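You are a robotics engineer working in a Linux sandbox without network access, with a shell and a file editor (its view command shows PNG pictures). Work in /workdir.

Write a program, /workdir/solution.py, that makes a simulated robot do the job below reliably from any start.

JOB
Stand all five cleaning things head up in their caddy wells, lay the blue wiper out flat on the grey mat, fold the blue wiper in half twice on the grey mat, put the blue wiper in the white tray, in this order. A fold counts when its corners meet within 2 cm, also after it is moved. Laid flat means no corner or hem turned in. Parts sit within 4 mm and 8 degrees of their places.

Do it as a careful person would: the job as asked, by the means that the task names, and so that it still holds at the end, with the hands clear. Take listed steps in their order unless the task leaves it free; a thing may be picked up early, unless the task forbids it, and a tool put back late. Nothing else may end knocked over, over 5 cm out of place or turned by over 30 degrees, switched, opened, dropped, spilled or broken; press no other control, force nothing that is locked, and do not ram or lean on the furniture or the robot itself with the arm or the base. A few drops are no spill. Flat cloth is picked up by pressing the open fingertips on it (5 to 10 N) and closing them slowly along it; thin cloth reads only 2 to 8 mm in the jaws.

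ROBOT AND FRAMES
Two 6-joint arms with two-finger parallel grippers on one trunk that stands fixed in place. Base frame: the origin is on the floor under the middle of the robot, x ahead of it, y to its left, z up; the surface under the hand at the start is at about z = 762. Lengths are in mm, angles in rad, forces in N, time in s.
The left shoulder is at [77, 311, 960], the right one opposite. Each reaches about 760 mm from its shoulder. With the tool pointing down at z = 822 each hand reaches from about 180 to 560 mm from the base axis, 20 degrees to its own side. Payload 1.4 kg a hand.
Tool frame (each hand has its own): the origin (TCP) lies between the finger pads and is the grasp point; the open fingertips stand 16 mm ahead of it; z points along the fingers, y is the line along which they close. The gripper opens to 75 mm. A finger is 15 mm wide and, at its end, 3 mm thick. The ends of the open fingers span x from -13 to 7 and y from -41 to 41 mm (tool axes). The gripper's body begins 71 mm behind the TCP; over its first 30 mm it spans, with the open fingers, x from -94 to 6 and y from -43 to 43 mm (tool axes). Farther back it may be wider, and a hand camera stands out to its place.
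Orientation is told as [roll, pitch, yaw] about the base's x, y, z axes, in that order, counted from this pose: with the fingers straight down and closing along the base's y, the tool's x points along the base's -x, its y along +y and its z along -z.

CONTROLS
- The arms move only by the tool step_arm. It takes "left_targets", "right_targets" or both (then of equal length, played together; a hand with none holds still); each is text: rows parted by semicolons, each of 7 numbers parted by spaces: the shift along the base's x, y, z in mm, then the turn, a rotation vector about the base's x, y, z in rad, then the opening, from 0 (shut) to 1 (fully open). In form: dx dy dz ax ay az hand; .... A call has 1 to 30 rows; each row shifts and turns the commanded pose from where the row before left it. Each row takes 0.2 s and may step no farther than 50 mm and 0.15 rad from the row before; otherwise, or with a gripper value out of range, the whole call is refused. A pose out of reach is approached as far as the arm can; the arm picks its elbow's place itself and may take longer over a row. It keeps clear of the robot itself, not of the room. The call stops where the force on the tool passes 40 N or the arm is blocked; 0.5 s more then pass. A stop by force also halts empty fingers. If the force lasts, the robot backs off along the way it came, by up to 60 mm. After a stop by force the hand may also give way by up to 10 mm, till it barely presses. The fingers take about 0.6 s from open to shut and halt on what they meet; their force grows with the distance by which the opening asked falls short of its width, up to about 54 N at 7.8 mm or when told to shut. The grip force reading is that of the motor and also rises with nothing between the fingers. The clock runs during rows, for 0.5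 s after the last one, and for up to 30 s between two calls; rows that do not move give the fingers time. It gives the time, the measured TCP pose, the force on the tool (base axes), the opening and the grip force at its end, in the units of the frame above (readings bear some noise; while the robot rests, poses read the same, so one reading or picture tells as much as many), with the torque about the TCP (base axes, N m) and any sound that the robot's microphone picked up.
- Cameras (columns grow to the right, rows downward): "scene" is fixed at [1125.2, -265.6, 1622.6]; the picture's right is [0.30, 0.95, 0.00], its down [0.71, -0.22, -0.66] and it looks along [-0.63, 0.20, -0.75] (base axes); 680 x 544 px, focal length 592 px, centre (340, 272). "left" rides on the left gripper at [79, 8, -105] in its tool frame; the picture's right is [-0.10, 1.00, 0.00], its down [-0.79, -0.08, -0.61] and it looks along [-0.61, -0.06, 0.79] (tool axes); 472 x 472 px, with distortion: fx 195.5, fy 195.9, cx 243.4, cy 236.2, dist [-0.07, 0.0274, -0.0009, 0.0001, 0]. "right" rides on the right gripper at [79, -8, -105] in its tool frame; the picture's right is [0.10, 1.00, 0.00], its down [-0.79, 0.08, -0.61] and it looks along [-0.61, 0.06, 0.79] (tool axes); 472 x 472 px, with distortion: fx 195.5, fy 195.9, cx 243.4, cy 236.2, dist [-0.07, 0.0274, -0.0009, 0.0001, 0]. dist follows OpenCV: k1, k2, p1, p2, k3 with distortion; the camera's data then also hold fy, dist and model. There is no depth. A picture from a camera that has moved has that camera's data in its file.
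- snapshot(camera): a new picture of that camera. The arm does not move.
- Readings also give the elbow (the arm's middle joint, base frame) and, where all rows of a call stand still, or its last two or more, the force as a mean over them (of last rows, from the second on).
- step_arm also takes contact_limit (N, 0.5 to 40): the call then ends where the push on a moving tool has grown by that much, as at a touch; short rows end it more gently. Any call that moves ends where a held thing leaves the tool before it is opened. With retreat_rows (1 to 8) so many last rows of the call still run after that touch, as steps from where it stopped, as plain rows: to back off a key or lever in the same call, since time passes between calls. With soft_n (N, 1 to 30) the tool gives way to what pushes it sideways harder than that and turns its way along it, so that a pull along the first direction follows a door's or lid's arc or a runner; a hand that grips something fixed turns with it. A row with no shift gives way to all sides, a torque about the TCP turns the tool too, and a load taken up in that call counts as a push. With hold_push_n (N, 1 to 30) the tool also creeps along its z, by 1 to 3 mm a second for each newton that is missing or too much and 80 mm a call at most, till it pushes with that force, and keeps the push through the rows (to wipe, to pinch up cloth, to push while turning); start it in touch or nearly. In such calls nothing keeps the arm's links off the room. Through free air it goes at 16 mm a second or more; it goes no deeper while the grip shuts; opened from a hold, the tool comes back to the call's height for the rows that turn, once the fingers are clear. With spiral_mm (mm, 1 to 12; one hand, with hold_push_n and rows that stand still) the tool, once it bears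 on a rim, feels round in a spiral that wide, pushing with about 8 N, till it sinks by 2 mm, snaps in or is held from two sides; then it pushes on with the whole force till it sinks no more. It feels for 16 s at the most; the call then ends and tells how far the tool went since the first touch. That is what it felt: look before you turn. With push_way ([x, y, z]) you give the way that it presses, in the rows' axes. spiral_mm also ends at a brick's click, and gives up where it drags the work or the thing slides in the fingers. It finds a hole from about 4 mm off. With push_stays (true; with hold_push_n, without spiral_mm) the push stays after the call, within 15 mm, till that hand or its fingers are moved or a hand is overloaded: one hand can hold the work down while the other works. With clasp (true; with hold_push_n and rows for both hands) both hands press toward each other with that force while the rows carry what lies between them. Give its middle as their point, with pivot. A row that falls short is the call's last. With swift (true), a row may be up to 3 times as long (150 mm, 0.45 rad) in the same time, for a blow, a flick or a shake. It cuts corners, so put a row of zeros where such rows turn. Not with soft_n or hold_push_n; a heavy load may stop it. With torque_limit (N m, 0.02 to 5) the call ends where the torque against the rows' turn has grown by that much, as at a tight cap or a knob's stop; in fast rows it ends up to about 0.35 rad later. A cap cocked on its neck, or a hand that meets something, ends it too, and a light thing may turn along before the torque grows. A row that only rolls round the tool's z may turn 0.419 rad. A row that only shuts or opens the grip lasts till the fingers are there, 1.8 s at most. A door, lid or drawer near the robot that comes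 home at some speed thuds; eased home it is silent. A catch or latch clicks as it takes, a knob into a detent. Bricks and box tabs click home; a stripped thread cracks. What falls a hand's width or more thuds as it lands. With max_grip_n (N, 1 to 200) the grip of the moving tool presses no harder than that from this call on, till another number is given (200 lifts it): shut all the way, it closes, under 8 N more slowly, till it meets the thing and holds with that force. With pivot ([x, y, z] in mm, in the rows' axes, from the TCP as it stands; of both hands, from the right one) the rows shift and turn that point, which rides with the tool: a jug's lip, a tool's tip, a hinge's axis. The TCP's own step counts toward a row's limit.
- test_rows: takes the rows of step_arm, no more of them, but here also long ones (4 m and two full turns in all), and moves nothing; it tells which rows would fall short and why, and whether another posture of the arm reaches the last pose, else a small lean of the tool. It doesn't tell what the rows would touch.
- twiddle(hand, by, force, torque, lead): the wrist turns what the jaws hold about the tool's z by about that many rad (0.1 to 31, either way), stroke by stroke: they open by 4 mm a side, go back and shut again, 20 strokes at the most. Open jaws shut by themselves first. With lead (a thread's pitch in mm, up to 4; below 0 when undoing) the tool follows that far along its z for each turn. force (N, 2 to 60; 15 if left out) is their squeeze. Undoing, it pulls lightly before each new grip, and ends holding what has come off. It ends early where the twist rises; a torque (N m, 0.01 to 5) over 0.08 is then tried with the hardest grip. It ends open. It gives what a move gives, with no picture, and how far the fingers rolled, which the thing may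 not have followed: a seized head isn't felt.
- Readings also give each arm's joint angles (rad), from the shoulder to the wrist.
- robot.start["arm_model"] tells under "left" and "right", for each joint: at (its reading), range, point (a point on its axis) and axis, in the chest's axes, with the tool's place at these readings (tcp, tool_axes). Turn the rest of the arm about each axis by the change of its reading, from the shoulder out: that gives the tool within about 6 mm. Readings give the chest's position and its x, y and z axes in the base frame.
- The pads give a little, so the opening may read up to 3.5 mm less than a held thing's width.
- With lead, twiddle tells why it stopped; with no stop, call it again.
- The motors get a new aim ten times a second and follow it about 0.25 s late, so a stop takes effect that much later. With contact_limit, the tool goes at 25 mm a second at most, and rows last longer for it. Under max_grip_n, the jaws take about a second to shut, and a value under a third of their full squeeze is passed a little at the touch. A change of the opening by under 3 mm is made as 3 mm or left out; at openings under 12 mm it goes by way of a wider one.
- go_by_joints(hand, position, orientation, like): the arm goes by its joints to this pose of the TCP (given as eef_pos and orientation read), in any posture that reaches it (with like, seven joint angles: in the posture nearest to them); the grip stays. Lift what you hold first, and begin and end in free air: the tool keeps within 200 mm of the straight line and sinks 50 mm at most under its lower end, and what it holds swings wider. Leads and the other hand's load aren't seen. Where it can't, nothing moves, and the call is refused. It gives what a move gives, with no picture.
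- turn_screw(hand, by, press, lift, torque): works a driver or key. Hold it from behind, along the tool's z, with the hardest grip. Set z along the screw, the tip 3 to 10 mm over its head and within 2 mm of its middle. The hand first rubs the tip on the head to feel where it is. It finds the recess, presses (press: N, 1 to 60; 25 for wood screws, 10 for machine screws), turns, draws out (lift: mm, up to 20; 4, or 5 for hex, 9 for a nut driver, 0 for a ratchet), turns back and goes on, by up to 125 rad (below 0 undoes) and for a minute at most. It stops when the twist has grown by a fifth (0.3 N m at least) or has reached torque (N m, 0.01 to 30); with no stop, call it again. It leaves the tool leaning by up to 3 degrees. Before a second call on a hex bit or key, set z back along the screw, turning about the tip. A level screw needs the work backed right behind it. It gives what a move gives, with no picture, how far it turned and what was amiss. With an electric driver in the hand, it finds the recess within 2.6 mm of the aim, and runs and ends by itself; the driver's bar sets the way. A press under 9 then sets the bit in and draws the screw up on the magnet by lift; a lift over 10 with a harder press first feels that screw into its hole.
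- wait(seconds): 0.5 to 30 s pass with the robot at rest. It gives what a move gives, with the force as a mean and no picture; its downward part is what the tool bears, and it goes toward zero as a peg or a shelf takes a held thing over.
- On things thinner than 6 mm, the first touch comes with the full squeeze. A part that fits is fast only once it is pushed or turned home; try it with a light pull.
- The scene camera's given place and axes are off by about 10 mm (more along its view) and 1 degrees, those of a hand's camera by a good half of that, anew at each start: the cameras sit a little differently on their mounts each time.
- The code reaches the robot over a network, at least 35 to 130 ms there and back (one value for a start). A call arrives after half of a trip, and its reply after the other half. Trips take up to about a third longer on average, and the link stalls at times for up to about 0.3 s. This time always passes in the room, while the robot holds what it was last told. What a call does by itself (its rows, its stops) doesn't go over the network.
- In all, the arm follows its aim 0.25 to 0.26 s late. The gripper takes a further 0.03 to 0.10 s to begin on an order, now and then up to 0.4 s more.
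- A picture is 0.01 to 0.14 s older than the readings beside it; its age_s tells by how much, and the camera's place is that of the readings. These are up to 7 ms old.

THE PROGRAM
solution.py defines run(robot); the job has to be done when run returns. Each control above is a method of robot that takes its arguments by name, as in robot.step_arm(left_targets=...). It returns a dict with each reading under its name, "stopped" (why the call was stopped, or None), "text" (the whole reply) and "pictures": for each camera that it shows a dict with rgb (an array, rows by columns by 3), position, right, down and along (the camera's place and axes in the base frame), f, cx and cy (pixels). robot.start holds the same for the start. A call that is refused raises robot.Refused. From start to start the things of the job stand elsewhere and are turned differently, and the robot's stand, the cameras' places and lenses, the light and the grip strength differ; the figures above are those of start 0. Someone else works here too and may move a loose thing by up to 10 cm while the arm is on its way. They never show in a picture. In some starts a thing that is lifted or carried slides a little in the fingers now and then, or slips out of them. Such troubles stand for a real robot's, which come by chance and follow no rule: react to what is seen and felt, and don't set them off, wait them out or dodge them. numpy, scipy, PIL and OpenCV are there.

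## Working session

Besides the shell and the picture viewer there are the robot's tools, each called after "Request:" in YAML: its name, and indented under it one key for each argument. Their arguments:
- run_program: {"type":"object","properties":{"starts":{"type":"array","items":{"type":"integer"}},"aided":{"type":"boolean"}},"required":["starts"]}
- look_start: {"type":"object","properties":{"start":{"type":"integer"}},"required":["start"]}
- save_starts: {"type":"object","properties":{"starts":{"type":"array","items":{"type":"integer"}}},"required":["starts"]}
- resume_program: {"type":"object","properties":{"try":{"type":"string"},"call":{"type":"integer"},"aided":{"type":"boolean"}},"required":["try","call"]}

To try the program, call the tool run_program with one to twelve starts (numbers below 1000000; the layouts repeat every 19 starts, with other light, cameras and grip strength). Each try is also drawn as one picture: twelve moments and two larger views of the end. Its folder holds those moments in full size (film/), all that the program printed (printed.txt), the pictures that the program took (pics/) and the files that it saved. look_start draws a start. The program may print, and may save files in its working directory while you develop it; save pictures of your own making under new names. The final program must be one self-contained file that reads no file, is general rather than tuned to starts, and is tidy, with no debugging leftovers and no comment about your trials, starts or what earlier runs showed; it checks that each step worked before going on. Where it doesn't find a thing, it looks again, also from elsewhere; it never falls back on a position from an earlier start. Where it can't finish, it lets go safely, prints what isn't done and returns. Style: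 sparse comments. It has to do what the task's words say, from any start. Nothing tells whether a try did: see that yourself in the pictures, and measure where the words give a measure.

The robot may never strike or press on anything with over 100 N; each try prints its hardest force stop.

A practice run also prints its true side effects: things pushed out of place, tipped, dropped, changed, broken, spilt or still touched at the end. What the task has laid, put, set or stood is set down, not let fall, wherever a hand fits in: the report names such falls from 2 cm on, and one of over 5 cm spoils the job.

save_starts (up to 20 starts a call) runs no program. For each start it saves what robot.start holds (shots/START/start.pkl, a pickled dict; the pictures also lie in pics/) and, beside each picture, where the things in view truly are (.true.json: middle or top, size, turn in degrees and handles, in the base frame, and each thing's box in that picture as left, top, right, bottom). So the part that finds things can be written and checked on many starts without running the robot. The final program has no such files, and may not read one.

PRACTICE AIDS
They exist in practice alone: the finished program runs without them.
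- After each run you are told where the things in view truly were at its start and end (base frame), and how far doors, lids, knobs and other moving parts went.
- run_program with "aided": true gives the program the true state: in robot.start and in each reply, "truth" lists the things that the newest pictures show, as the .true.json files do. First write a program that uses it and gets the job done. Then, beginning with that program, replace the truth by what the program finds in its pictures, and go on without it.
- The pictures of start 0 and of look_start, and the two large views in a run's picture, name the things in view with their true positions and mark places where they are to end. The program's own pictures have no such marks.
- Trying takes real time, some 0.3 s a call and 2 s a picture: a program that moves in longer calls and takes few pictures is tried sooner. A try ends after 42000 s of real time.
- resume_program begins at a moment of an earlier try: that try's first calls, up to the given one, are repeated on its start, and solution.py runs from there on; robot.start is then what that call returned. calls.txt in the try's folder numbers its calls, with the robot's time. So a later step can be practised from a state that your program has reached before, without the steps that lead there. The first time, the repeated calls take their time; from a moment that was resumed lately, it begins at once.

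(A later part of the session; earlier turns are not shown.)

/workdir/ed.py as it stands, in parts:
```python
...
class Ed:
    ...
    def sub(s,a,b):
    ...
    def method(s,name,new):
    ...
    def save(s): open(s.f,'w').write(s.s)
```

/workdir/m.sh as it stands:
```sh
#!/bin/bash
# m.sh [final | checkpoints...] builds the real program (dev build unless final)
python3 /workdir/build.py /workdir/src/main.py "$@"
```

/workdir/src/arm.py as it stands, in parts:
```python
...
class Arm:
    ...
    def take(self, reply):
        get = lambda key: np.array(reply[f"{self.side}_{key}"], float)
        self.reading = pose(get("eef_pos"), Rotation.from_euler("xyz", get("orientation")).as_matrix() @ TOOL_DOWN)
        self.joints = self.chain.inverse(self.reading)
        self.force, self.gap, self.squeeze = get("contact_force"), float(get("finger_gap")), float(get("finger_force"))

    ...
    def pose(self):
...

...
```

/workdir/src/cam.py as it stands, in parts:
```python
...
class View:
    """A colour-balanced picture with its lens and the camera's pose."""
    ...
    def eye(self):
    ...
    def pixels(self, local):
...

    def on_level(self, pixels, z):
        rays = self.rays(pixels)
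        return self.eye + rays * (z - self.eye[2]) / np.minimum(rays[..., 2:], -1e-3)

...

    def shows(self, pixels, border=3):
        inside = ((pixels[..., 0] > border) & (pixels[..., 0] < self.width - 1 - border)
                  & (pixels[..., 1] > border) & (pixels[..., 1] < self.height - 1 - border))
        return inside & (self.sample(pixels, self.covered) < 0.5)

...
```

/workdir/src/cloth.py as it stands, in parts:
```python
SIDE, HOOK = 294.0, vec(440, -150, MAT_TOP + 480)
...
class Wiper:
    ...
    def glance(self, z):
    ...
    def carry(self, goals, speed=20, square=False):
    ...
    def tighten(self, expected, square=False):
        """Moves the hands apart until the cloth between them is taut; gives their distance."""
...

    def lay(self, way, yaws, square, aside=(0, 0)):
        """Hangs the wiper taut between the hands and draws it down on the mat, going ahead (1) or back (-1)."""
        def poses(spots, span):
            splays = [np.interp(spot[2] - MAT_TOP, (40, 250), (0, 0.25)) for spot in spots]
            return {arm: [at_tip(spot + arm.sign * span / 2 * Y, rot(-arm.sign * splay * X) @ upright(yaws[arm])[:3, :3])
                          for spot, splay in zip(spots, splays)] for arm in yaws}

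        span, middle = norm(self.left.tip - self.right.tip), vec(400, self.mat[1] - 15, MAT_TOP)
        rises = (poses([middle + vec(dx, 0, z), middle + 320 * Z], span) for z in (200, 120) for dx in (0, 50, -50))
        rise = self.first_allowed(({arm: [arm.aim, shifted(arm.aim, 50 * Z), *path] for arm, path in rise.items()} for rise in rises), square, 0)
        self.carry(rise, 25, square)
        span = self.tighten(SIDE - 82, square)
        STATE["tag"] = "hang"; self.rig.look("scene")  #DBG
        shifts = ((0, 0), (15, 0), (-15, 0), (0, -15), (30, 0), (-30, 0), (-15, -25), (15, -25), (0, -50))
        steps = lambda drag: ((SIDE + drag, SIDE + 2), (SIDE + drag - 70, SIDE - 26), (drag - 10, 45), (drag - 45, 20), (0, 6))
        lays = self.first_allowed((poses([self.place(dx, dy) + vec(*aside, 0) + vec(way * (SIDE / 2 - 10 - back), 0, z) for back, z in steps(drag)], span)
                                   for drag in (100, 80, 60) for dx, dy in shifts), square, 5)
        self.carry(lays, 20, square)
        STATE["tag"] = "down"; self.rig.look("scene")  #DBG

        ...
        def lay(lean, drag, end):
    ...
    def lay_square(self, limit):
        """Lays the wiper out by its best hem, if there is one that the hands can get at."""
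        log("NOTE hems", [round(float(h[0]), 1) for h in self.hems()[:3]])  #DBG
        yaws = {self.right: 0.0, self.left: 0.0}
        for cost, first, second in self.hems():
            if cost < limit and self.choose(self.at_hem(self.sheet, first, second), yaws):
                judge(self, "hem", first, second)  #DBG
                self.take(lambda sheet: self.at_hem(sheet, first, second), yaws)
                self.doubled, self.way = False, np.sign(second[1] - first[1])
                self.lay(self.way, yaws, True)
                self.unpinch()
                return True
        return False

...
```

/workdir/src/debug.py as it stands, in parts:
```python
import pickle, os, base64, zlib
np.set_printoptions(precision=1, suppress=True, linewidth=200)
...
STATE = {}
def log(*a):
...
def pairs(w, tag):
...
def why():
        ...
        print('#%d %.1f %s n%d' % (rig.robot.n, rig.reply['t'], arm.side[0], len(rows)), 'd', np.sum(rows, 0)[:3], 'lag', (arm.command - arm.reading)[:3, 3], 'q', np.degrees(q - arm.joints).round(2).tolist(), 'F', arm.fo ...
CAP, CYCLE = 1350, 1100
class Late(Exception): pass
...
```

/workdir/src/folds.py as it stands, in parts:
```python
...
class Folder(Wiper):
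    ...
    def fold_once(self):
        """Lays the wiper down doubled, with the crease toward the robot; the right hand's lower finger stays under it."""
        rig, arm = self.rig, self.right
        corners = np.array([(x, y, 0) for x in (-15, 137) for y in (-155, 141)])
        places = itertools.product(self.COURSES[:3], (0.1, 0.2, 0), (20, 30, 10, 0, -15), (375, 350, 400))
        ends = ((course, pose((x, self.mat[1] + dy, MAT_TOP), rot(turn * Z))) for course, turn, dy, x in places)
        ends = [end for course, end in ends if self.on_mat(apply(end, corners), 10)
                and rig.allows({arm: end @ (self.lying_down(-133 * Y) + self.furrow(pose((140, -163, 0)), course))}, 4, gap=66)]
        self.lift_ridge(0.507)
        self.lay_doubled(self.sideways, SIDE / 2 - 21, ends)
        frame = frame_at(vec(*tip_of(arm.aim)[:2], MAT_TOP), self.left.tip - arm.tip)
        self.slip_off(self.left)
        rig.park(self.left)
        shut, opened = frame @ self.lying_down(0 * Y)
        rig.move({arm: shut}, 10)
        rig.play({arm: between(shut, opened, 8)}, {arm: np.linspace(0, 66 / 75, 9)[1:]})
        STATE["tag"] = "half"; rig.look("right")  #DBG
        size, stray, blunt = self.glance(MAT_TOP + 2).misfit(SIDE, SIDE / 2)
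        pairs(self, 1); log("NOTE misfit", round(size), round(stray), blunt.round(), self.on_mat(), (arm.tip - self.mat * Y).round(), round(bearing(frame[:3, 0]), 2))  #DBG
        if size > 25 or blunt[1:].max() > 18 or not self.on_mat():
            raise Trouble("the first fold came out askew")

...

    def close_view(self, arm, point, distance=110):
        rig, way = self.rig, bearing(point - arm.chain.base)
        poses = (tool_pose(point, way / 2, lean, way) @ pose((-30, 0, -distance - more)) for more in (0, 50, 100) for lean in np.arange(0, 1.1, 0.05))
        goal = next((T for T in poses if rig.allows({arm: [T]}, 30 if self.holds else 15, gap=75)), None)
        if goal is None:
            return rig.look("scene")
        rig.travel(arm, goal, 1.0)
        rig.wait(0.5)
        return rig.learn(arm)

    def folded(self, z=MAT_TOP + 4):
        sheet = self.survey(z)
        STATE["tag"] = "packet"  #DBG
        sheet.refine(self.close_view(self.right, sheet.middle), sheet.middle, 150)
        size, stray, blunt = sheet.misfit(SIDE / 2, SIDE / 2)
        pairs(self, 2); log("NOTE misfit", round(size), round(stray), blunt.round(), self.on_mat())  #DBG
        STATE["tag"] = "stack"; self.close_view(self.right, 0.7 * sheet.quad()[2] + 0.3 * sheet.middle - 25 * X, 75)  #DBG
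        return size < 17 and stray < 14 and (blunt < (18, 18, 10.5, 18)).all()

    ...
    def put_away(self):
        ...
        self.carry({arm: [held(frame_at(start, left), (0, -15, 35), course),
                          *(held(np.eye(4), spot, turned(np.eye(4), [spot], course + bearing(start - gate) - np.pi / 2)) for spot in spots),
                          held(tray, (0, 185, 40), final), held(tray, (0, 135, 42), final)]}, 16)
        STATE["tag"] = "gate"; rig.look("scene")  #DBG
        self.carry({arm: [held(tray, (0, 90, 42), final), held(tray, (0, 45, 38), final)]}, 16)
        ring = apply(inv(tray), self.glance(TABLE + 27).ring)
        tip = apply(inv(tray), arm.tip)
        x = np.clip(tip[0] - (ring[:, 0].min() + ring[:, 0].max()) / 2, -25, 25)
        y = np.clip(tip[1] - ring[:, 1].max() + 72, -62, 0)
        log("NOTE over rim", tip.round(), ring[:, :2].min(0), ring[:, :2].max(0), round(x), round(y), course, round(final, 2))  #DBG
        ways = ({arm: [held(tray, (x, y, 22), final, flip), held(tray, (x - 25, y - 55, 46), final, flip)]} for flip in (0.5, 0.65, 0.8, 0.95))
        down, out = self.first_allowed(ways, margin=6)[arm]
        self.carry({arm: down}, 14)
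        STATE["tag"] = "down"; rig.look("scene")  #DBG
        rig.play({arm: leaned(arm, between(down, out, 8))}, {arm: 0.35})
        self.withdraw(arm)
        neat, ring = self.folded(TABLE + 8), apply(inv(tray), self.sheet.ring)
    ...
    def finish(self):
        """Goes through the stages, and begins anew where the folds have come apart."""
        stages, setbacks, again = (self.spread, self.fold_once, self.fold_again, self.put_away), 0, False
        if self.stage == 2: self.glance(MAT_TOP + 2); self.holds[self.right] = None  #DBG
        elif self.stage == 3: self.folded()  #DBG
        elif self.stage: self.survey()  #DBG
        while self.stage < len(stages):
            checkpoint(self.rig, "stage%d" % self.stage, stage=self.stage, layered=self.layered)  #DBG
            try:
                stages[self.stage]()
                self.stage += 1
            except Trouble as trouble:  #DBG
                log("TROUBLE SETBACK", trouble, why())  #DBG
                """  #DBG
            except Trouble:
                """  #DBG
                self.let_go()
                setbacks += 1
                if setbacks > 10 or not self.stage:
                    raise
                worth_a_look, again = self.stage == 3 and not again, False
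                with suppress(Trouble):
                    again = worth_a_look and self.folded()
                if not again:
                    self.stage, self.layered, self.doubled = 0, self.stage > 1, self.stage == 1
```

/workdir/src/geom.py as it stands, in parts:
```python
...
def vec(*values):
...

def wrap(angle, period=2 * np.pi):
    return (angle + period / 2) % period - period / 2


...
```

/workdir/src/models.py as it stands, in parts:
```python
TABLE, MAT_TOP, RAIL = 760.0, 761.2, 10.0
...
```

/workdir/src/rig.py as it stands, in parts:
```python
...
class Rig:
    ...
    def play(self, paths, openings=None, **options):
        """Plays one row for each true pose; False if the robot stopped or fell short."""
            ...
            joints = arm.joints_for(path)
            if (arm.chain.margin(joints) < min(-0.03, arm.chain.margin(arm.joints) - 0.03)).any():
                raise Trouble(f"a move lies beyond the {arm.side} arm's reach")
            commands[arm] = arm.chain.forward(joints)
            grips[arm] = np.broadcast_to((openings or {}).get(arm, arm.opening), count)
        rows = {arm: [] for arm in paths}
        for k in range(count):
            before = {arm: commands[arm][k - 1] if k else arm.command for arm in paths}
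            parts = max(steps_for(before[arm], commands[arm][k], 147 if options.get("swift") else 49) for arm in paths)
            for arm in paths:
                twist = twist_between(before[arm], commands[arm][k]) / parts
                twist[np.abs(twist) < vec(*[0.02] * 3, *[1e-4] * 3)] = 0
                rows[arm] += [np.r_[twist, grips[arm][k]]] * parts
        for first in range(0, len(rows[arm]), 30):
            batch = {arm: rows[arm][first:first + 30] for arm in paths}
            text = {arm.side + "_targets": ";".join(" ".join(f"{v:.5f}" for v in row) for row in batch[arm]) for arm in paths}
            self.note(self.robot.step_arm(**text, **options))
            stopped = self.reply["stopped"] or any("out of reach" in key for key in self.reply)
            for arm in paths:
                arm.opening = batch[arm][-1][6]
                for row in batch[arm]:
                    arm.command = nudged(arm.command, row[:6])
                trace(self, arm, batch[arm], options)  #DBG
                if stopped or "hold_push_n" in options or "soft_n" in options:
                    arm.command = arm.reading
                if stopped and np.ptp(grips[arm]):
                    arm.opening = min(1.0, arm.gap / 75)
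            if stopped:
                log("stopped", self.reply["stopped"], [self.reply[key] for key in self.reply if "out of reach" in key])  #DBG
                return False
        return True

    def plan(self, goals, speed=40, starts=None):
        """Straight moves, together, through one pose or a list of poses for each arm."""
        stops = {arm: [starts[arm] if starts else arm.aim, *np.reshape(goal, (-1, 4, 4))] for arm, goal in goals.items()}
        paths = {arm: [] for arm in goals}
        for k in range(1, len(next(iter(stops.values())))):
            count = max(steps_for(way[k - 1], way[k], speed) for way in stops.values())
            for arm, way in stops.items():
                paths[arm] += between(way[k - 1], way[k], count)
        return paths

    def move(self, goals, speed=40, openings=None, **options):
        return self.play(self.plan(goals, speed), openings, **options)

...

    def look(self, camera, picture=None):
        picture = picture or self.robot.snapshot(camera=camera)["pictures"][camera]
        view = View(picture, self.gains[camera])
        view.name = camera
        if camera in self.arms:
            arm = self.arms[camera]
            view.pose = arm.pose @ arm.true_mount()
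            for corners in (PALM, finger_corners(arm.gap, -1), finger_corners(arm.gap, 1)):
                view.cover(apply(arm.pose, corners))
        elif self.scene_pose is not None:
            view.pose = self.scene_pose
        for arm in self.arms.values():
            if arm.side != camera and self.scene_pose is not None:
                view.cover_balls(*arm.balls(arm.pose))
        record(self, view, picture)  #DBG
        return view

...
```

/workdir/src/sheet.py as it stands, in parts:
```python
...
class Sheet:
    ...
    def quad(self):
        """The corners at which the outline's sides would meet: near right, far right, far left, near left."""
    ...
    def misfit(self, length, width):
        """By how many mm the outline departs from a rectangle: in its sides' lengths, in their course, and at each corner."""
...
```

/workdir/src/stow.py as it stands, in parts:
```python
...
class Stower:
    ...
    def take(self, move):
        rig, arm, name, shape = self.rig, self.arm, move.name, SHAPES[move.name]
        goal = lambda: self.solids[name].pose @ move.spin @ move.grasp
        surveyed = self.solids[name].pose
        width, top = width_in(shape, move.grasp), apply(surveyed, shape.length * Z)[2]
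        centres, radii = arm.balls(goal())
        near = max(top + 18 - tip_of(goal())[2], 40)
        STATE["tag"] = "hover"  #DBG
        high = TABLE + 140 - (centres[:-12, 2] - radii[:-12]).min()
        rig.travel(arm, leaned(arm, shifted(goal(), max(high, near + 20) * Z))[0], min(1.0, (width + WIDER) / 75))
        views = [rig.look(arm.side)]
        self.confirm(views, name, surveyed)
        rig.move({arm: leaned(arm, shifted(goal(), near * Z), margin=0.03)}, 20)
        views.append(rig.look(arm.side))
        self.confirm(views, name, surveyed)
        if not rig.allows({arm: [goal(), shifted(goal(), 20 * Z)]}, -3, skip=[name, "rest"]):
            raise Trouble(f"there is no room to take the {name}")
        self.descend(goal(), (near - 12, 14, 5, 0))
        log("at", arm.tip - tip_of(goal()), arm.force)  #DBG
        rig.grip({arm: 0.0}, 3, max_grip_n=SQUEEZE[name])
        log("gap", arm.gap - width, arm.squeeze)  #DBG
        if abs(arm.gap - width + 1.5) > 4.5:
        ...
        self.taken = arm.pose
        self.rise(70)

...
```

```bash
cd /workdir && grep -ln "on_level" *.py | grep -v solution; PYTHONPATH=. python3 - <<'E'
from ed import Ed
e=Ed('cam.py'); e.method('on_level','')
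e.sub('''    def shows(self, pixels, border=3):
        inside = ((pixels[..., 0] > border) & (pixels[..., 0] < self.width - 1 - border)
                  & (pixels[..., 1] > border) & (pixels[..., 1] < self.height - 1 - border))
''','''    def shows(self, pixels):
        inside = ((pixels > 3) & (pixels < (self.width - 4, self.height - 4))).all(-1)
'''); e.save()
e=Ed('arm.py'); e.sub('''self.force, self.gap, self.squeeze = get("contact_force"), float(get("finger_gap")), float(get("finger_force"))''','''self.force, self.gap = get("contact_force"), float(get("finger_gap"))'''); e.save()
e=Ed('geom.py'); e.sub('''def wrap(angle, period=2 * np.pi):
    return (angle + period / 2) % period - period / 2''','''def wrap(angle):
    return (angle + np.pi) % (2 * np.pi) - np.pi'''); e.save()
e=Ed('stow.py'); e.sub(', arm.squeeze)',')')
e.sub('''                except Trouble as trouble:
                    log("TROUBLE", trouble, why()); STATE["tag"] = "trouble"; self.rig.look("left"); self.rig.look("scene")  #DBG
''','''                except Trouble:
                    log("TROUBLE", sys.exception(), why()); STATE["tag"] = "trouble"; self.rig.look("left"); self.rig.look("scene")  #DBG
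'''); e.save()
e=Ed('debug.py'); e.sub('import pickle, os,','import pickle, sys, os,'); e.sub('CAP, CYCLE = 1350, 1100','CAP, CYCLE = 1500, 0'); e.save()
e=Ed('rig.py')
e.sub('147 if options.get("swift") else 49','49')
e.sub('''                if stopped or "hold_push_n" in options or "soft_n" in options:''','''                if stopped:''')
e.sub('''    def move(self, goals, speed=40, openings=None, **options):
        return self.play(self.plan(goals, speed), openings, **options)''','''    def move(self, goals, speed, **options):
        return self.play(self.plan(goals, speed), **options)''')
e.sub('def plan(self, goals, speed=40, starts','def plan(self, goals, speed, starts')
e.sub('''    def look(self, camera, picture=None):
        picture = picture or self.robot''','''    def look(self, camera):
        picture = self.robot''')
e.save()
e=Ed('cloth.py')
e.sub('def lay(self, way, yaws, square, aside=(0, 0)):','def lay(self, way, yaws):')
e.sub('for rise in rises), square, 0)','for rise in rises), True, 0)')
e.sub('self.carry(rise, 25, square)','self.carry(rise, 25, square=True)')
e.sub('self.tighten(SIDE - 82, square)','self.tighten(SIDE - 82, square=True)')
e.sub(' + vec(*aside, 0)','')
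e.sub('for dx, dy in shifts), square, 5)','for dx, dy in shifts), True, 5)')
e.sub('self.carry(lays, 20, square)','self.carry(lays, square=True)')
e.sub('self.lay(self.way, yaws, True)','self.lay(self.way, yaws)')
e.save()
e=Ed('folds.py')
e.sub('size, stray, blunt = self.glance(MAT_TOP + 2).misfit(SIDE, SIDE / 2)','size, _, blunt = self.glance(MAT_TOP + 2).misfit(SIDE, SIDE / 2)')
e.sub('pairs(self, 1); log("NOTE misfit", round(size), round(stray),','pairs(self, 1); log("NOTE misfit", round(size), round(_),')
e.sub('''        STATE["tag"] = "stack"; self.close_view(self.right, 0.7 * sheet.quad()[2] + 0.3 * sheet.middle - 25 * X, 75)  #DBG
''','')
e.sub('def close_view(self, arm, point, distance=110):','def close_view(self, arm, point):')
e.sub('pose((-30, 0, -distance - more)) for more in (0, 50, 100)','pose((-30, 0, -distance)) for distance in (110, 160, 210)')
e.save()
E
grep -n "rig.move(" src/*.py | grep -v "exp_\|lab" | grep -v ", [0-9]*)\|, [0-9]*, contact" | cut -c1-160; cat tf.sh; (time ./tf.sh) 2>&1 | tail -24 | cut -c1-150
```

```text
dev.py
sv.py
sv2.py
sv3.py
./m.sh >/dev/null; (python3 t_f.py 0 1 2 3 4 5 6 7 8 > /tmp/a.txt 2>&1 & python3 t_f.py 9 10 11 12 13 14 15 16 17 18 > /tmp/b.txt 2>&1; wait); cat /tmp/a.txt /tmp/b.txt | sed 's/np.float64//g'
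0 ok [455. -50.] [(0.2, (364.0), (27.0)), ['course 1.15 back 0 x -66 22']] ['.] 1 -38 0.85 0.95'] [2, 'two'] 3
1 ok [ 455. -100.] [(0.1, (350.0), (21.0)), ['course 1.15 back 0 x -65 23']] ['] -3 -46 0.85 0.65'] [9, 'tray'] 3
2 ok [405. -50.] [(0.1, (350.0), (31.0)), ['course 1.15 back 0 x -65 23']] ['.78] 4 -45 1.0 1.1'] [0, 'two'] 3
3 ok [405.  50.] [(0.1, (348.0), (21.0)), ['course 1.15 back 50 x -64 2']] ['38] 0 -40 1.0 1.05'] [10, 'tray'] 3
4 ok [505.  50.] [(0.1, (374.0), (21.0)), ['course 1.15 back 70 x -64 2']] ['8] -2 -44 0.85 0.9'] [8, 'tray'] 3
5 ok [505.   0.] [(0.1, (374.0), (21.0)), ['course 1.15 back 20 x -64 2']] ['.] 1 -38 0.85 0.95'] [8, 'tray'] 2
6 ok [405.   0.] [(0.1, (374.0), (31.0)), ['course 1.15 back 30 x -64 2']] ['7] -2 -44 1.0 1.05'] [3, 'two'] 3
7 ok [405. 100.] [(0.2, (390.0), (27.0)), ['course 1.15 back 130 x -64 ']] ['] -8 -52 0.85 0.95'] [2, 'two'] 3
8 ok [455.  50.] [(0.1, (374.0), (21.0)), ['course 1.15 back 70 x -64 2']] ['19] 1 -40 1.0 1.05'] [4, 'two'] 3
9 ok [455. 100.] [(0.1, (374.0), (21.0)), ['course 1.15 back 130 x -63 ']] ['19] 1 -40 1.15 1.2'] [1, 'two'] 3
10 ok [455.   0.] [(0.1, (374.0), (31.0)), ['course 1.15 back 30 x -64 2']] ['] -1 -43 0.85 0.95'] [4, 'two'] 3
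11 ok [405.   0.] [(0.1, (374.0), (21.0)), ['course 1.15 back 20 x -64 2']] ['6] -2 -44 0.85 0.9'] [2, 'two'] 3
12 ok [405.  50.] [(0.1, (350.0), (31.0)), ['course 1.15 back 60 x -64 2']] ['14] -5 -47 1.0 1.1'] [2, 'two'] 3
13 ok [505.   0.] [(0.1, (374.0), (21.0)), ['course 1.15 back 20 x -64 2']] ['91] 6 -47 0.85 0.9'] [8, 'tray'] 3
14 ok [405.  50.] [(0.1, (350.0), (31.0)), ['course 1.15 back 60 x -64 2']] ['19] 0 -40 1.15 1.2'] [3, 'two'] 3
15 ok [455.  50.] [(0.1, (374.0), (21.0)), ['course 1.15 back 70 x -64 2']] ['1] 0 -42 0.85 0.95'] [8, 'tray'] 3
16 ok [ 505. -100.] [(0.1, (374.0), (21.0)), ['course 1.15 back 0 x -65 23']] ['.] 1 -38 0.85 0.75'] [7, 'tray'] 2
17 ok [405. -50.] [(0.1, (350.0), (31.0)), ['course 1.15 back 0 x -65 23']] ['] -5 -48 0.85 0.85'] [2, 'two'] 3
18 ok [ 455. -100.] [(0.1, (350.0), (21.0)), ['course 1.15 back 0 x -65 23']] ['.7] 4 -44 0.85 0.9'] [8, 'tray'] 2

real	0m29.843s
user	0m55.992s
sys	0m0.255s
```

```bash
cd /workdir && cat >> dev.py <<'E'
def _on_level(self, pixels, z):
    rays = self.rays(pixels)
    return self.eye + rays * (z - self.eye[2]) / np.minimum(rays[..., 2:], -1e-3)
View.on_level = _on_level
E
cp src/folds.py /tmp/folds.py; sed -i 's/+ 72, -62, 0)/+ 72, -62, -61)/' src/folds.py; ./tf.sh | awk '{printf "%s %s %s%s; ", $1,$2,$(NF-2),$(NF-1)}'; cp /tmp/folds.py src/folds.py; ./m.sh; cp -r src old/src_127
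```

```text
0 ok [2,'two']; 1 ok [7,'tray']; 2 ok [0,'two']; 3 ok [7,'tray']; 4 ok [8,'tray']; 5 ok [8,'tray']; 6 ok [3,'two']; 7 ok [2,'two']; 8 ok [4,'two']; 9 ok [1,'two']; 10 ok [4,'two']; 11 ok [2,'two']; 12 ok [2,'two']; 13 ok [8,'tray']; 14 ok [3,'two']; 15 ok [8,'tray']; 16 ok [7,'tray']; 17 ok [2,'two']; 18 ok [8,'tray']; 
```

Request:
run_program:
  starts: [133,136,138,139,140,141,142,143,145,147,149,151]
  aided: true

```text
start 133: the program ran to its end; ended at 1551 s after 838 calls; force stops 0; side effects: none; picture: runs/127_start133/film.png
truly, at the start (base frame, mm): cleaning caddy middle [390.0, 441.0, 778.0], turned -166.0 degrees; alcohol dispenser middle [415.0, 205.0, 806.0], turned 11.0 degrees; swab tube middle [405.0, 326.0, 803.0], turned 45.0 degrees; flux pen middle [266.0, 281.0, 767.0], turned 1.0 degrees; board brush middle [335.0, 279.0, 776.0], turned 3.0 degrees; cleaning gel bottle middle [536.0, 252.0, 804.0], turned 68.0 degrees; blue wiper middle [355.0, -339.0, 783.0], its own corners [[290.0, -286.0, 769.0], [348.0, -405.0, 761.0], [368.0, -409.0, 761.0], [383.0, -223.0, 763.0]], 27% lying open; grey mat top [455.0, -50.0, 762.0], turned -90.0 degrees; wiper tray top [600.0, -375.0, 764.0], turned -90.0 degrees; white tray middle [600.0, -375.0, 772.0], turned -90.0 degrees
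truly, at the end (base frame, mm): cleaning caddy middle [390.0, 441.0, 778.0], turned -166.0 degrees; alcohol dispenser middle [465.0, 459.0, 812.0], turned -49.0 degrees; swab tube middle [414.0, 447.0, 809.0], turned -45.0 degrees; flux pen middle [377.0, 438.0, 826.0], turned 11.0 degrees; board brush middle [344.0, 429.0, 830.0], turned -166.0 degrees; cleaning gel bottle middle [307.0, 421.0, 810.0], turned -97.0 degrees; blue wiper middle [436.0, -33.0, 764.0], its own corners [[287.0, -182.0, 763.0], [584.0, -173.0, 767.0], [572.0, 118.0, 763.0], [295.0, 111.0, 763.0]], 94% lying open; grey mat top [455.0, -50.0, 762.0], turned -90.0 degrees; wiper tray top [600.0, -375.0, 764.0], turned -90.0 degrees; white tray middle [600.0, -375.0, 772.0], turned -90.0 degrees
Not done: laying the blue wiper out flat; the first fold; the second fold; putting the blue wiper in the tray.

start 136: the program ran to its end; ended at 588 s after 353 calls; force stops 0; side effects: none; picture: runs/127_start136/film.png
truly, at the start (base frame, mm): cleaning caddy middle [514.0, 508.0, 778.0], turned 103.0 degrees; alcohol dispenser middle [524.0, 282.0, 806.0], turned -141.0 degrees; swab tube middle [413.0, 513.0, 803.0], turned -1.0 degrees; flux pen middle [347.0, 408.0, 767.0], turned 15.0 degrees; board brush middle [293.0, 379.0, 776.0], turned 3.0 degrees; cleaning gel bottle middle [409.0, 344.0, 804.0], turned 85.0 degrees; blue wiper middle [289.0, -260.0, 779.0], its own corners [[230.0, -208.0, 761.0], [260.0, -343.0, 761.0], [331.0, -325.0, 774.0], [337.0, -153.0, 761.0]], 27% lying open; grey mat top [405.0, 50.0, 762.0], turned -90.0 degrees; wiper tray top [628.0, -277.0, 764.0], turned -88.0 degrees
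truly, at the end (base frame, mm): cleaning caddy middle [513.0, 508.0, 778.0], turned 104.0 degrees; alcohol dispenser middle [530.0, 434.0, 812.0], turned -159.0 degrees; swab tube middle [519.0, 485.0, 809.0], turned -15.0 degrees; flux pen middle [509.0, 521.0, 826.0], turned 100.0 degrees; board brush middle [501.0, 555.0, 830.0], turned 104.0 degrees; cleaning gel bottle middle [492.0, 592.0, 810.0], turned 66.0 degrees; blue wiper middle [622.0, -266.0, 767.0], its own corners [[693.0, -198.0, 765.0], [695.0, -198.0, 766.0], [685.0, -189.0, 766.0], [679.0, -191.0, 768.0]], 26% lying open; grey mat top [405.0, 50.0, 762.0], turned -90.0 degrees; wiper tray top [628.0, -277.0, 764.0], turned -88.0 degrees; white tray middle [628.0, -277.0, 772.0], turned -88.0 degrees
The job is done.

start 138: the program ran to its end; ended at 1617 s after 908 calls; force stops 0; side effects: none; picture: runs/127_start138/film.png
truly, at the start (base frame, mm): cleaning caddy middle [617.0, 362.0, 778.0], turned 118.0 degrees; alcohol dispenser middle [532.0, 199.0, 808.0], turned 84.0 degrees; swab tube middle [348.0, 454.0, 803.0], turned -98.0 degrees; flux pen middle [434.0, 408.0, 767.0], turned 12.0 degrees; board brush middle [386.0, 325.0, 776.0], turned 0.0 degrees; cleaning gel bottle middle [488.0, 324.0, 804.0], turned 19.0 degrees; blue wiper middle [406.0, -305.0, 781.0], its own corners [[349.0, -243.0, 763.0], [373.0, -376.0, 776.0], [420.0, -378.0, 782.0], [451.0, -212.0, 761.0]], 26% lying open; grey mat top [505.0, 0.0, 762.0], turned -90.0 degrees; wiper tray top [650.0, -325.0, 764.0], turned -90.0 degrees
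truly, at the end (base frame, mm): cleaning caddy middle [614.0, 362.0, 778.0], turned 118.0 degrees; alcohol dispenser middle [648.0, 295.0, 812.0], turned 142.0 degrees; swab tube middle [624.0, 341.0, 809.0], turned -86.0 degrees; flux pen middle [607.0, 375.0, 826.0], turned -35.0 degrees; board brush middle [592.0, 405.0, 830.0], turned 118.0 degrees; cleaning gel bottle middle [573.0, 438.0, 810.0], turned 91.0 degrees; blue wiper middle [496.0, -3.0, 764.0], its own corners [[359.0, 151.0, 763.0], [613.0, 118.0, 763.0], [634.0, -155.0, 763.0], [349.0, -136.0, 763.0]], 95% lying open; wiper tray top [650.0, -325.0, 764.0], turned -90.0 degrees; white tray middle [650.0, -325.0, 772.0], turned -90.0 degrees; bench wiper middle [949.0, 151.0, 763.0], its own corners [[1136.0, 6.0, 763.0], [1093.0, 327.0, 765.0], [773.0, 290.0, 763.0], [815.0, -30.0, 764.0]], 100% lying open
Not done: laying the blue wiper out flat; the first fold; the second fold; putting the blue wiper in the tray.

start 139: the program ran to its end; ended at 632 s after 379 calls; force stops 0; side effects: none; picture: runs/127_start139/film.png
truly, at the start (base frame, mm): cleaning caddy middle [584.0, 328.0, 778.0], turned 80.0 degrees; alcohol dispenser middle [381.0, 247.0, 806.0], turned -101.0 degrees; swab tube middle [445.0, 327.0, 803.0], turned 67.0 degrees; flux pen middle [197.0, 372.0, 768.0], turned -179.0 degrees; board brush middle [283.0, 325.0, 776.0], turned -1.0 degrees; cleaning gel bottle middle [290.0, 440.0, 804.0], turned 176.0 degrees; blue wiper middle [300.0, -296.0, 782.0], its own corners [[245.0, -243.0, 761.0], [271.0, -364.0, 768.0], [300.0, -360.0, 782.0], [360.0, -226.0, 760.0]], 27% lying open; grey mat top [405.0, 0.0, 762.0], turned -90.0 degrees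; wiper tray top [564.0, -329.0, 764.0], turned -85.0 degrees
truly, at the end (base frame, mm): cleaning caddy middle [582.0, 328.0, 778.0], turned 80.0 degrees; alcohol dispenser middle [569.0, 253.0, 812.0], turned -51.0 degrees; swab tube middle [579.0, 305.0, 809.0], turned 56.0 degrees; flux pen middle [585.0, 342.0, 826.0], turned -76.0 degrees; board brush middle [590.0, 375.0, 830.0], turned 80.0 degrees; cleaning gel bottle middle [597.0, 412.0, 810.0], turned 121.0 degrees; blue wiper middle [560.0, -335.0, 767.0], its own corners [[629.0, -262.0, 765.0], [608.0, -256.0, 766.0], [633.0, -263.0, 765.0], [624.0, -268.0, 767.0]], 26% lying open; grey mat top [405.0, 0.0, 762.0], turned -90.0 degrees; wiper tray top [564.0, -329.0, 764.0], turned -85.0 degrees; white tray middle [564.0, -329.0, 772.0], turned -85.0 degrees
The job is done.

start 140: the program ran to its end; ended at 676 s after 383 calls; force stops 0; side effects: none; picture: runs/127_start140/film.png
truly, at the start (base frame, mm): cleaning caddy middle [527.0, 471.0, 778.0], turned -147.0 degrees; alcohol dispenser middle [405.0, 338.0, 806.0], turned -57.0 degrees; swab tube middle [371.0, 465.0, 803.0], turned -90.0 degrees; flux pen middle [244.0, 432.0, 777.0], turned 0.0 degrees; board brush middle [288.0, 425.0, 776.0], turned -3.0 degrees; cleaning gel bottle middle [229.0, 342.0, 804.0], turned -93.0 degrees; blue wiper middle [313.0, -239.0, 779.0], its own corners [[264.0, -199.0, 761.0], [279.0, -318.0, 770.0], [318.0, -296.0, 789.0], [380.0, -165.0, 761.0]], 27% lying open; grey mat top [405.0, 100.0, 762.0], turned -90.0 degrees; wiper tray top [618.0, -209.0, 764.0], turned -77.0 degrees; white tray middle [618.0, -209.0, 772.0], turned -77.0 degrees
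truly, at the end (base frame, mm): cleaning caddy middle [526.0, 470.0, 778.0], turned -147.0 degrees; alcohol dispenser middle [589.0, 511.0, 812.0], turned -69.0 degrees; swab tube middle [547.0, 483.0, 809.0], turned -87.0 degrees; flux pen middle [514.0, 463.0, 826.0], turned 59.0 degrees; board brush middle [486.0, 445.0, 830.0], turned 33.0 degrees; cleaning gel bottle middle [453.0, 423.0, 810.0], turned -75.0 degrees; blue wiper middle [613.0, -205.0, 767.0], its own corners [[669.0, -126.0, 765.0], [669.0, -125.0, 766.0], [668.0, -122.0, 766.0], [661.0, -126.0, 773.0]], 26% lying open; grey mat top [405.0, 100.0, 762.0], turned -90.0 degrees; wiper tray top [618.0, -209.0, 764.0], turned -77.0 degrees; white tray middle [618.0, -209.0, 772.0], turned -77.0 degrees
The job is done.

start 141: the program ran to its end; ended at 1638 s after 984 calls; force stops 0; side effects: none; picture: runs/127_start141/film.png
truly, at the start (base frame, mm): cleaning caddy middle [611.0, 398.0, 778.0], turned -58.0 degrees; alcohol dispenser middle [416.0, 303.0, 806.0], turned -81.0 degrees; swab tube middle [417.0, 563.0, 803.0], turned -175.0 degrees; flux pen middle [265.0, 374.0, 767.0], turned 3.0 degrees; board brush middle [339.0, 380.0, 776.0], turned 4.0 degrees; cleaning gel bottle middle [345.0, 492.0, 804.0], turned 33.0 degrees; blue wiper middle [346.0, -326.0, 778.0], its own corners [[289.0, -260.0, 761.0], [323.0, -385.0, 763.0], [345.0, -394.0, 788.0], [391.0, -211.0, 761.0]], 28% lying open; grey mat top [455.0, 50.0, 762.0], turned -90.0 degrees; wiper tray top [631.0, -288.0, 764.0], turned -89.0 degrees
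truly, at the end (base frame, mm): cleaning caddy middle [611.0, 398.0, 778.0], turned -58.0 degrees; alcohol dispenser middle [570.0, 462.0, 812.0], turned -19.0 degrees; swab tube middle [599.0, 418.0, 809.0], turned -174.0 degrees; flux pen middle [618.0, 386.0, 826.0], turned 43.0 degrees; board brush middle [637.0, 357.0, 830.0], turned 122.0 degrees; cleaning gel bottle middle [657.0, 325.0, 810.0], turned -25.0 degrees; blue wiper middle [432.0, 106.0, 765.0], its own corners [[488.0, 177.0, 763.0], [491.0, 173.0, 764.0], [485.0, 200.0, 763.0], [478.0, 181.0, 779.0]], 28% lying open; grey mat top [455.0, 50.0, 762.0], turned -90.0 degrees; wiper tray top [634.0, -311.0, 764.0], turned -86.0 degrees
Not done: laying the blue wiper out flat; the first fold; the second fold; putting the blue wiper in the tray.

start 142: the program ran to its end; ended at 645 s after 366 calls; force stops 0; side effects: none; picture: runs/127_start142/film.png
truly, at the start (base frame, mm): cleaning caddy middle [579.0, 476.0, 778.0], turned 77.0 degrees; alcohol dispenser middle [437.0, 350.0, 806.0], turned -117.0 degrees; swab tube middle [455.0, 484.0, 803.0], turned -92.0 degrees; flux pen middle [294.0, 432.0, 777.0], turned 0.0 degrees; board brush middle [336.0, 425.0, 776.0], turned 0.0 degrees; cleaning gel bottle middle [435.0, 537.0, 804.0], turned -179.0 degrees; blue wiper middle [342.0, -263.0, 778.0], its own corners [[302.0, -216.0, 766.0], [286.0, -331.0, 761.0], [356.0, -329.0, 803.0], [406.0, -142.0, 761.0]], 32% lying open; grey mat top [455.0, 100.0, 762.0], turned -90.0 degrees; wiper tray top [611.0, -239.0, 764.0], turned -89.0 degrees
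truly, at the end (base frame, mm): cleaning caddy middle [577.0, 476.0, 778.0], turned 78.0 degrees; alcohol dispenser middle [560.0, 401.0, 812.0], turned -54.0 degrees; swab tube middle [573.0, 453.0, 809.0], turned -59.0 degrees; flux pen middle [581.0, 489.0, 826.0], turned 89.0 degrees; board brush middle [587.0, 523.0, 830.0], turned 79.0 degrees; cleaning gel bottle middle [595.0, 560.0, 810.0], turned -86.0 degrees; blue wiper middle [609.0, -242.0, 767.0], its own corners [[677.0, -169.0, 769.0], [674.0, -169.0, 765.0], [671.0, -166.0, 766.0], [676.0, -169.0, 766.0]], 26% lying open; grey mat top [455.0, 100.0, 762.0], turned -90.0 degrees; wiper tray top [611.0, -239.0, 764.0], turned -89.0 degrees; white tray middle [611.0, -239.0, 772.0], turned -89.0 degrees
The job is done.

start 143: the program ran to its end; ended at 689 s after 391 calls; force stops 0; side effects: none; picture: runs/127_start143/film.png
truly, at the start (base frame, mm): cleaning caddy middle [661.0, 266.0, 779.0], turned 94.0 degrees; alcohol dispenser middle [456.0, 257.0, 806.0], turned -16.0 degrees; swab tube middle [484.0, 482.0, 803.0], turned 68.0 degrees; flux pen middle [294.0, 332.0, 777.0], turned 0.0 degrees; board brush middle [344.0, 331.0, 776.0], turned 5.0 degrees; cleaning gel bottle middle [520.0, 406.0, 804.0], turned 41.0 degrees; blue wiper middle [315.0, -343.0, 777.0], its own corners [[275.0, -294.0, 761.0], [264.0, -423.0, 761.0], [301.0, -407.0, 786.0], [389.0, -263.0, 761.0]], 28% lying open; grey mat top [455.0, 0.0, 762.0], turned -90.0 degrees; wiper tray top [613.0, -331.0, 764.0], turned -87.0 degrees; white tray middle [613.0, -331.0, 772.0], turned -87.0 degrees
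truly, at the end (base frame, mm): cleaning caddy middle [652.0, 266.0, 779.0], turned 91.0 degrees; alcohol dispenser middle [654.0, 191.0, 814.0], turned 17.0 degrees; swab tube middle [653.0, 243.0, 811.0], turned 57.0 degrees; flux pen middle [652.0, 281.0, 827.0], turned -48.0 degrees; board brush middle [652.0, 314.0, 831.0], turned 91.0 degrees; cleaning gel bottle middle [651.0, 352.0, 810.0], turned 71.0 degrees; blue wiper middle [613.0, -319.0, 767.0], its own corners [[684.0, -249.0, 767.0], [680.0, -250.0, 768.0], [686.0, -249.0, 765.0], [685.0, -250.0, 766.0]], 27% lying open; grey mat top [455.0, 0.0, 762.0], turned -90.0 degrees; wiper tray top [613.0, -331.0, 764.0], turned -87.0 degrees; white tray middle [613.0, -331.0, 772.0], turned -87.0 degrees
The job is done.

start 145: the program ran to its end; ended at 966 s after 558 calls; force stops 0; side effects: none; picture: runs/127_start145/film.png
truly, at the start (base frame, mm): cleaning caddy middle [523.0, 306.0, 778.0], turned 12.0 degrees; alcohol dispenser middle [367.0, 309.0, 806.0], turned -94.0 degrees; swab tube middle [335.0, 511.0, 803.0], turned 27.0 degrees; flux pen middle [207.0, 398.0, 767.0], turned 1.0 degrees; board brush middle [283.0, 380.0, 776.0], turned 1.0 degrees; cleaning gel bottle middle [511.0, 434.0, 804.0], turned -21.0 degrees; blue wiper middle [291.0, -291.0, 780.0], its own corners [[228.0, -257.0, 761.0], [277.0, -384.0, 767.0], [318.0, -355.0, 779.0], [305.0, -166.0, 761.0]], 27% lying open; grey mat top [405.0, 50.0, 762.0], turned -90.0 degrees; wiper tray top [582.0, -269.0, 764.0], turned -82.0 degrees; white tray middle [582.0, -269.0, 772.0], turned -82.0 degrees
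truly, at the end (base frame, mm): cleaning caddy middle [523.0, 306.0, 778.0], turned 12.0 degrees; alcohol dispenser middle [447.0, 290.0, 812.0], turned 174.0 degrees; swab tube middle [499.0, 301.0, 809.0], turned -66.0 degrees; flux pen middle [536.0, 308.0, 826.0], turned 83.0 degrees; board brush middle [569.0, 315.0, 830.0], turned 12.0 degrees; cleaning gel bottle middle [607.0, 323.0, 810.0], turned -114.0 degrees; blue wiper middle [576.0, -259.0, 767.0], its own corners [[635.0, -179.0, 765.0], [635.0, -181.0, 765.0], [639.0, -184.0, 769.0], [639.0, -182.0, 765.0]], 27% lying open; grey mat top [405.0, 50.0, 762.0], turned -90.0 degrees; wiper tray top [582.0, -269.0, 764.0], turned -82.0 degrees; white tray middle [582.0, -269.0, 772.0], turned -82.0 degrees
The job is done.

start 147: the program ran to its end; ended at 917 s after 484 calls; force stops 0; side effects: none; picture: runs/127_start147/film.png
truly, at the start (base frame, mm): cleaning caddy middle [557.0, 334.0, 778.0], turned 179.0 degrees; alcohol dispenser middle [379.0, 301.0, 806.0], turned -99.0 degrees; swab tube middle [296.0, 476.0, 803.0], turned 164.0 degrees; flux pen middle [244.0, 369.0, 777.0], turned 177.0 degrees; board brush middle [286.0, 376.0, 776.0], turned 0.0 degrees; cleaning gel bottle middle [504.0, 455.0, 804.0], turned 35.0 degrees; blue wiper middle [306.0, -258.0, 781.0], its own corners [[251.0, -201.0, 763.0], [284.0, -330.0, 765.0], [308.0, -309.0, 803.0], [363.0, -161.0, 761.0]], 25% lying open; grey mat top [405.0, 50.0, 762.0], turned -90.0 degrees; wiper tray top [571.0, -282.0, 764.0], turned -89.0 degrees; white tray middle [571.0, -282.0, 772.0], turned -89.0 degrees
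truly, at the end (base frame, mm): cleaning caddy middle [557.0, 334.0, 778.0], turned 179.0 degrees; alcohol dispenser middle [632.0, 332.0, 812.0], turned -100.0 degrees; swab tube middle [581.0, 334.0, 809.0], turned 169.0 degrees; flux pen middle [542.0, 335.0, 826.0], turned -18.0 degrees; board brush middle [509.0, 335.0, 830.0], turned 179.0 degrees; cleaning gel bottle middle [470.0, 335.0, 810.0], turned 78.0 degrees; blue wiper middle [568.0, -271.0, 767.0], its own corners [[639.0, -199.0, 771.0], [637.0, -202.0, 769.0], [634.0, -202.0, 765.0], [635.0, -205.0, 773.0]], 26% lying open; grey mat top [405.0, 50.0, 762.0], turned -90.0 degrees; wiper tray top [571.0, -282.0, 764.0], turned -89.0 degrees; white tray middle [571.0, -282.0, 772.0], turned -89.0 degrees
The job is done.

start 149: the program ran to its end; ended at 1560 s after 860 calls; force stops 0; side effects: none; picture: runs/127_start149/film.png
truly, at the start (base frame, mm): cleaning caddy middle [650.0, 263.0, 778.0], turned -40.0 degrees; alcohol dispenser middle [470.0, 150.0, 806.0], turned -97.0 degrees; swab tube middle [451.0, 335.0, 803.0], turned 86.0 degrees; flux pen middle [345.0, 228.0, 777.0], turned 0.0 degrees; board brush middle [386.0, 225.0, 776.0], turned 0.0 degrees; cleaning gel bottle middle [448.0, 217.0, 804.0], turned 139.0 degrees; blue wiper middle [395.0, -437.0, 780.0], its own corners [[340.0, -368.0, 761.0], [327.0, -489.0, 783.0], [388.0, -508.0, 766.0], [476.0, -383.0, 761.0]], 28% lying open; grey mat top [505.0, -100.0, 762.0], turned -90.0 degrees; wiper tray top [650.0, -425.0, 764.0], turned -90.0 degrees
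truly, at the end (base frame, mm): cleaning caddy middle [649.0, 264.0, 778.0], turned -40.0 degrees; alcohol dispenser middle [590.0, 313.0, 812.0], turned -62.0 degrees; swab tube middle [630.0, 279.0, 809.0], turned 109.0 degrees; flux pen middle [659.0, 254.0, 826.0], turned -29.0 degrees; board brush middle [685.0, 232.0, 830.0], turned 140.0 degrees; cleaning gel bottle middle [715.0, 208.0, 810.0], turned 95.0 degrees; blue wiper middle [650.0, -418.0, 768.0], its own corners [[723.0, -376.0, 770.0], [734.0, -354.0, 766.0], [732.0, -352.0, 765.0], [724.0, -374.0, 772.0]], 27% lying open; grey mat top [505.0, -100.0, 762.0], turned -90.0 degrees; wiper tray top [650.0, -425.0, 764.0], turned -90.0 degrees; white tray middle [650.0, -425.0, 772.0], turned -90.0 degrees
The job is done.

start 151: the program ran to its end; ended at 1518 s after 897 calls; force stops 0; side effects: none; picture: runs/127_start151/film.png
truly, at the start (base frame, mm): cleaning caddy middle [602.0, 141.0, 778.0], turned 5.0 degrees; alcohol dispenser middle [447.0, 157.0, 806.0], turned -103.0 degrees; swab tube middle [250.0, 204.0, 803.0], turned 105.0 degrees; flux pen middle [294.0, 232.0, 777.0], turned 0.0 degrees; board brush middle [336.0, 225.0, 776.0], turned 0.0 degrees; cleaning gel bottle middle [555.0, 218.0, 804.0], turned -17.0 degrees; blue wiper middle [324.0, -412.0, 777.0], its own corners [[278.0, -359.0, 761.0], [263.0, -479.0, 793.0], [315.0, -481.0, 766.0], [412.0, -351.0, 761.0]], 29% lying open; grey mat top [455.0, -100.0, 762.0], turned -90.0 degrees; wiper tray top [618.0, -421.0, 764.0], turned -95.0 degrees; white tray middle [618.0, -421.0, 772.0], turned -95.0 degrees; white plastic bag middle [681.0, 510.0, 788.0]
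truly, at the end (base frame, mm): cleaning caddy middle [582.0, 149.0, 778.0], turned 8.0 degrees; alcohol dispenser middle [507.0, 139.0, 812.0], turned -46.0 degrees; swab tube middle [559.0, 145.0, 809.0], turned -171.0 degrees; flux pen middle [596.0, 151.0, 826.0], turned 130.0 degrees; board brush middle [629.0, 155.0, 830.0], turned 8.0 degrees; cleaning gel bottle middle [668.0, 160.0, 810.0], turned -22.0 degrees; blue wiper middle [444.0, -123.0, 764.0], its own corners [[598.0, -260.0, 763.0], [585.0, 27.0, 764.0], [305.0, 22.0, 763.0], [305.0, -260.0, 763.0]], 96% lying open; wiper tray top [618.0, -421.0, 764.0], turned -95.0 degrees; white tray middle [618.0, -421.0, 772.0], turned -95.0 degrees; bench wiper middle [899.0, 51.0, 763.0], its own corners [[1086.0, -94.0, 763.0], [1043.0, 227.0, 765.0], [723.0, 190.0, 763.0], [765.0, -130.0, 764.0]], 100% lying open
Not done: laying the blue wiper out flat; the first fold; the second fold; putting the blue wiper in the tray.
```

```bash
cd /workdir; for d in runs/127_*; do echo "== $d"; grep 'PAIRS [12d]\|TROUBLE\|DONE\|LATE\|LEFT' $d/dbg.txt | sed 's/ xy .*//; s/ [lr] reach.*//; s/PAIRS //; s/TROUBLE //; s/\. */ /g; s/ #[0-9]*\]/]/' | cut -c1-75 | tr '\n' ';'; echo; done
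```

```text
== runs/127_start133
[366] LEFT [];[645] there is no room to lay the blue wiper down;[999] 1 [9 5 ];[1037] drawn [25 5 ];[1063] 2 [17 16 42 1 26 27 ];[1063] SETBACK the second fold came out askew;[1551] LATE;
== runs/127_start136
[304] LEFT [];[486] 1 [ 2 13 ];[521] drawn [2 9 ];[547] 2 [ 2 14 17 14 18 7 ];[588] 2 [ 2 12 16 13 18 7 ];[588] NOTE DONE;
== runs/127_start138
[304] LEFT [];[339] there is no room for the left arm;[420] there is no room to lay the blue wiper down;[1617] LATE;
== runs/127_start139
[347] LEFT [];[530] 1 [23 17 ];[568] drawn [22 9 ];[594] 2 [21 8 8 29 22 10 ];[632] 2 [22 4 8 26 20 10 ];[632] NOTE DONE;
== runs/127_start140
[374] LEFT [];[568] 1 [2 8 ];[605] drawn [ 1 11 ];[632] 2 [ 2 7 11 5 9 10 ];[676] 2 [ 1 4 11 3 11 11 ];[676] NOTE DONE;
== runs/127_start141
[363] LEFT [];[548] 1 [37 12 ];[548] SETBACK the first fold came out askew;[1575] 1 [ 7 25 ];[1611] drawn [ 8 30 ];[1638] 2 [ 5 23 19 28 21 26 ];[1638] SETBACK the second fold came out askew;[1638] LATE;
== runs/127_start142
[324] LEFT [];[539] 1 [ 7 10 ];[577] drawn [5 9 ];[604] 2 [9 7 5 8 5 6 ];[645] 2 [5 7 3 4 2 6 ];[645] NOTE DONE;
== runs/127_start143
[308] LEFT [];[587] 1 [5 5 ];[623] drawn [4 5 ];[649] 2 [5 3 2 7 6 2 ];[689] 2 [4 3 2 7 5 2 ];[689] NOTE DONE;
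== runs/127_start145
[364] LEFT [];[863] 1 [4 8 ];[898] drawn [ 3 16 ];[924] 2 [4 8 6 7 5 4 ];[966] 2 [2 8 5 6 4 4 ];[966] NOTE DONE;
== runs/127_start147
[360] LEFT [];[553] 1 [3 5 ];[590] drawn [2 3 ];[618] 2 [ 4 49 48 53 51 5 ];[618] SETBACK the second fold came out askew;[813] 1 [13 7 ];[849] drawn [16 6 ];[875] 2 [16 21 8 6 10 16 ];[916] 2 [4 8 7 5 5 9 ];[916] NOTE DONE;
== runs/127_start149
[314] LEFT [];[518] 1 [2 4 ];[518] SETBACK the first fold came out askew;[871] the hands can't get at the blue wiper;[888] the hands can't get at the blue wiper;[1454] 1 [8 3 ];[1491] drawn [6 2 ];[1516] 2 [9 8 4 2 9 8 ];[1560] 2 [25 26 3 3 23 24 ];[1560] NOTE DONE;
== runs/127_start151
[317] the flux pen doesn't sit in the hand as it should;[519] LEFT [];[1293] 1 [ 6 27 ];[1330] drawn [ 6 28 ];[1355] 2 [ 3 5 31 5 28 29 ];[1398] 2 [ 2 3 31 3 29 30 ];[1398] SETBACK the blue wiper doesn't lie folded in the tray;[1404] 2 [ 2 3 31 3 29 30 ];[1518] LATE;
```

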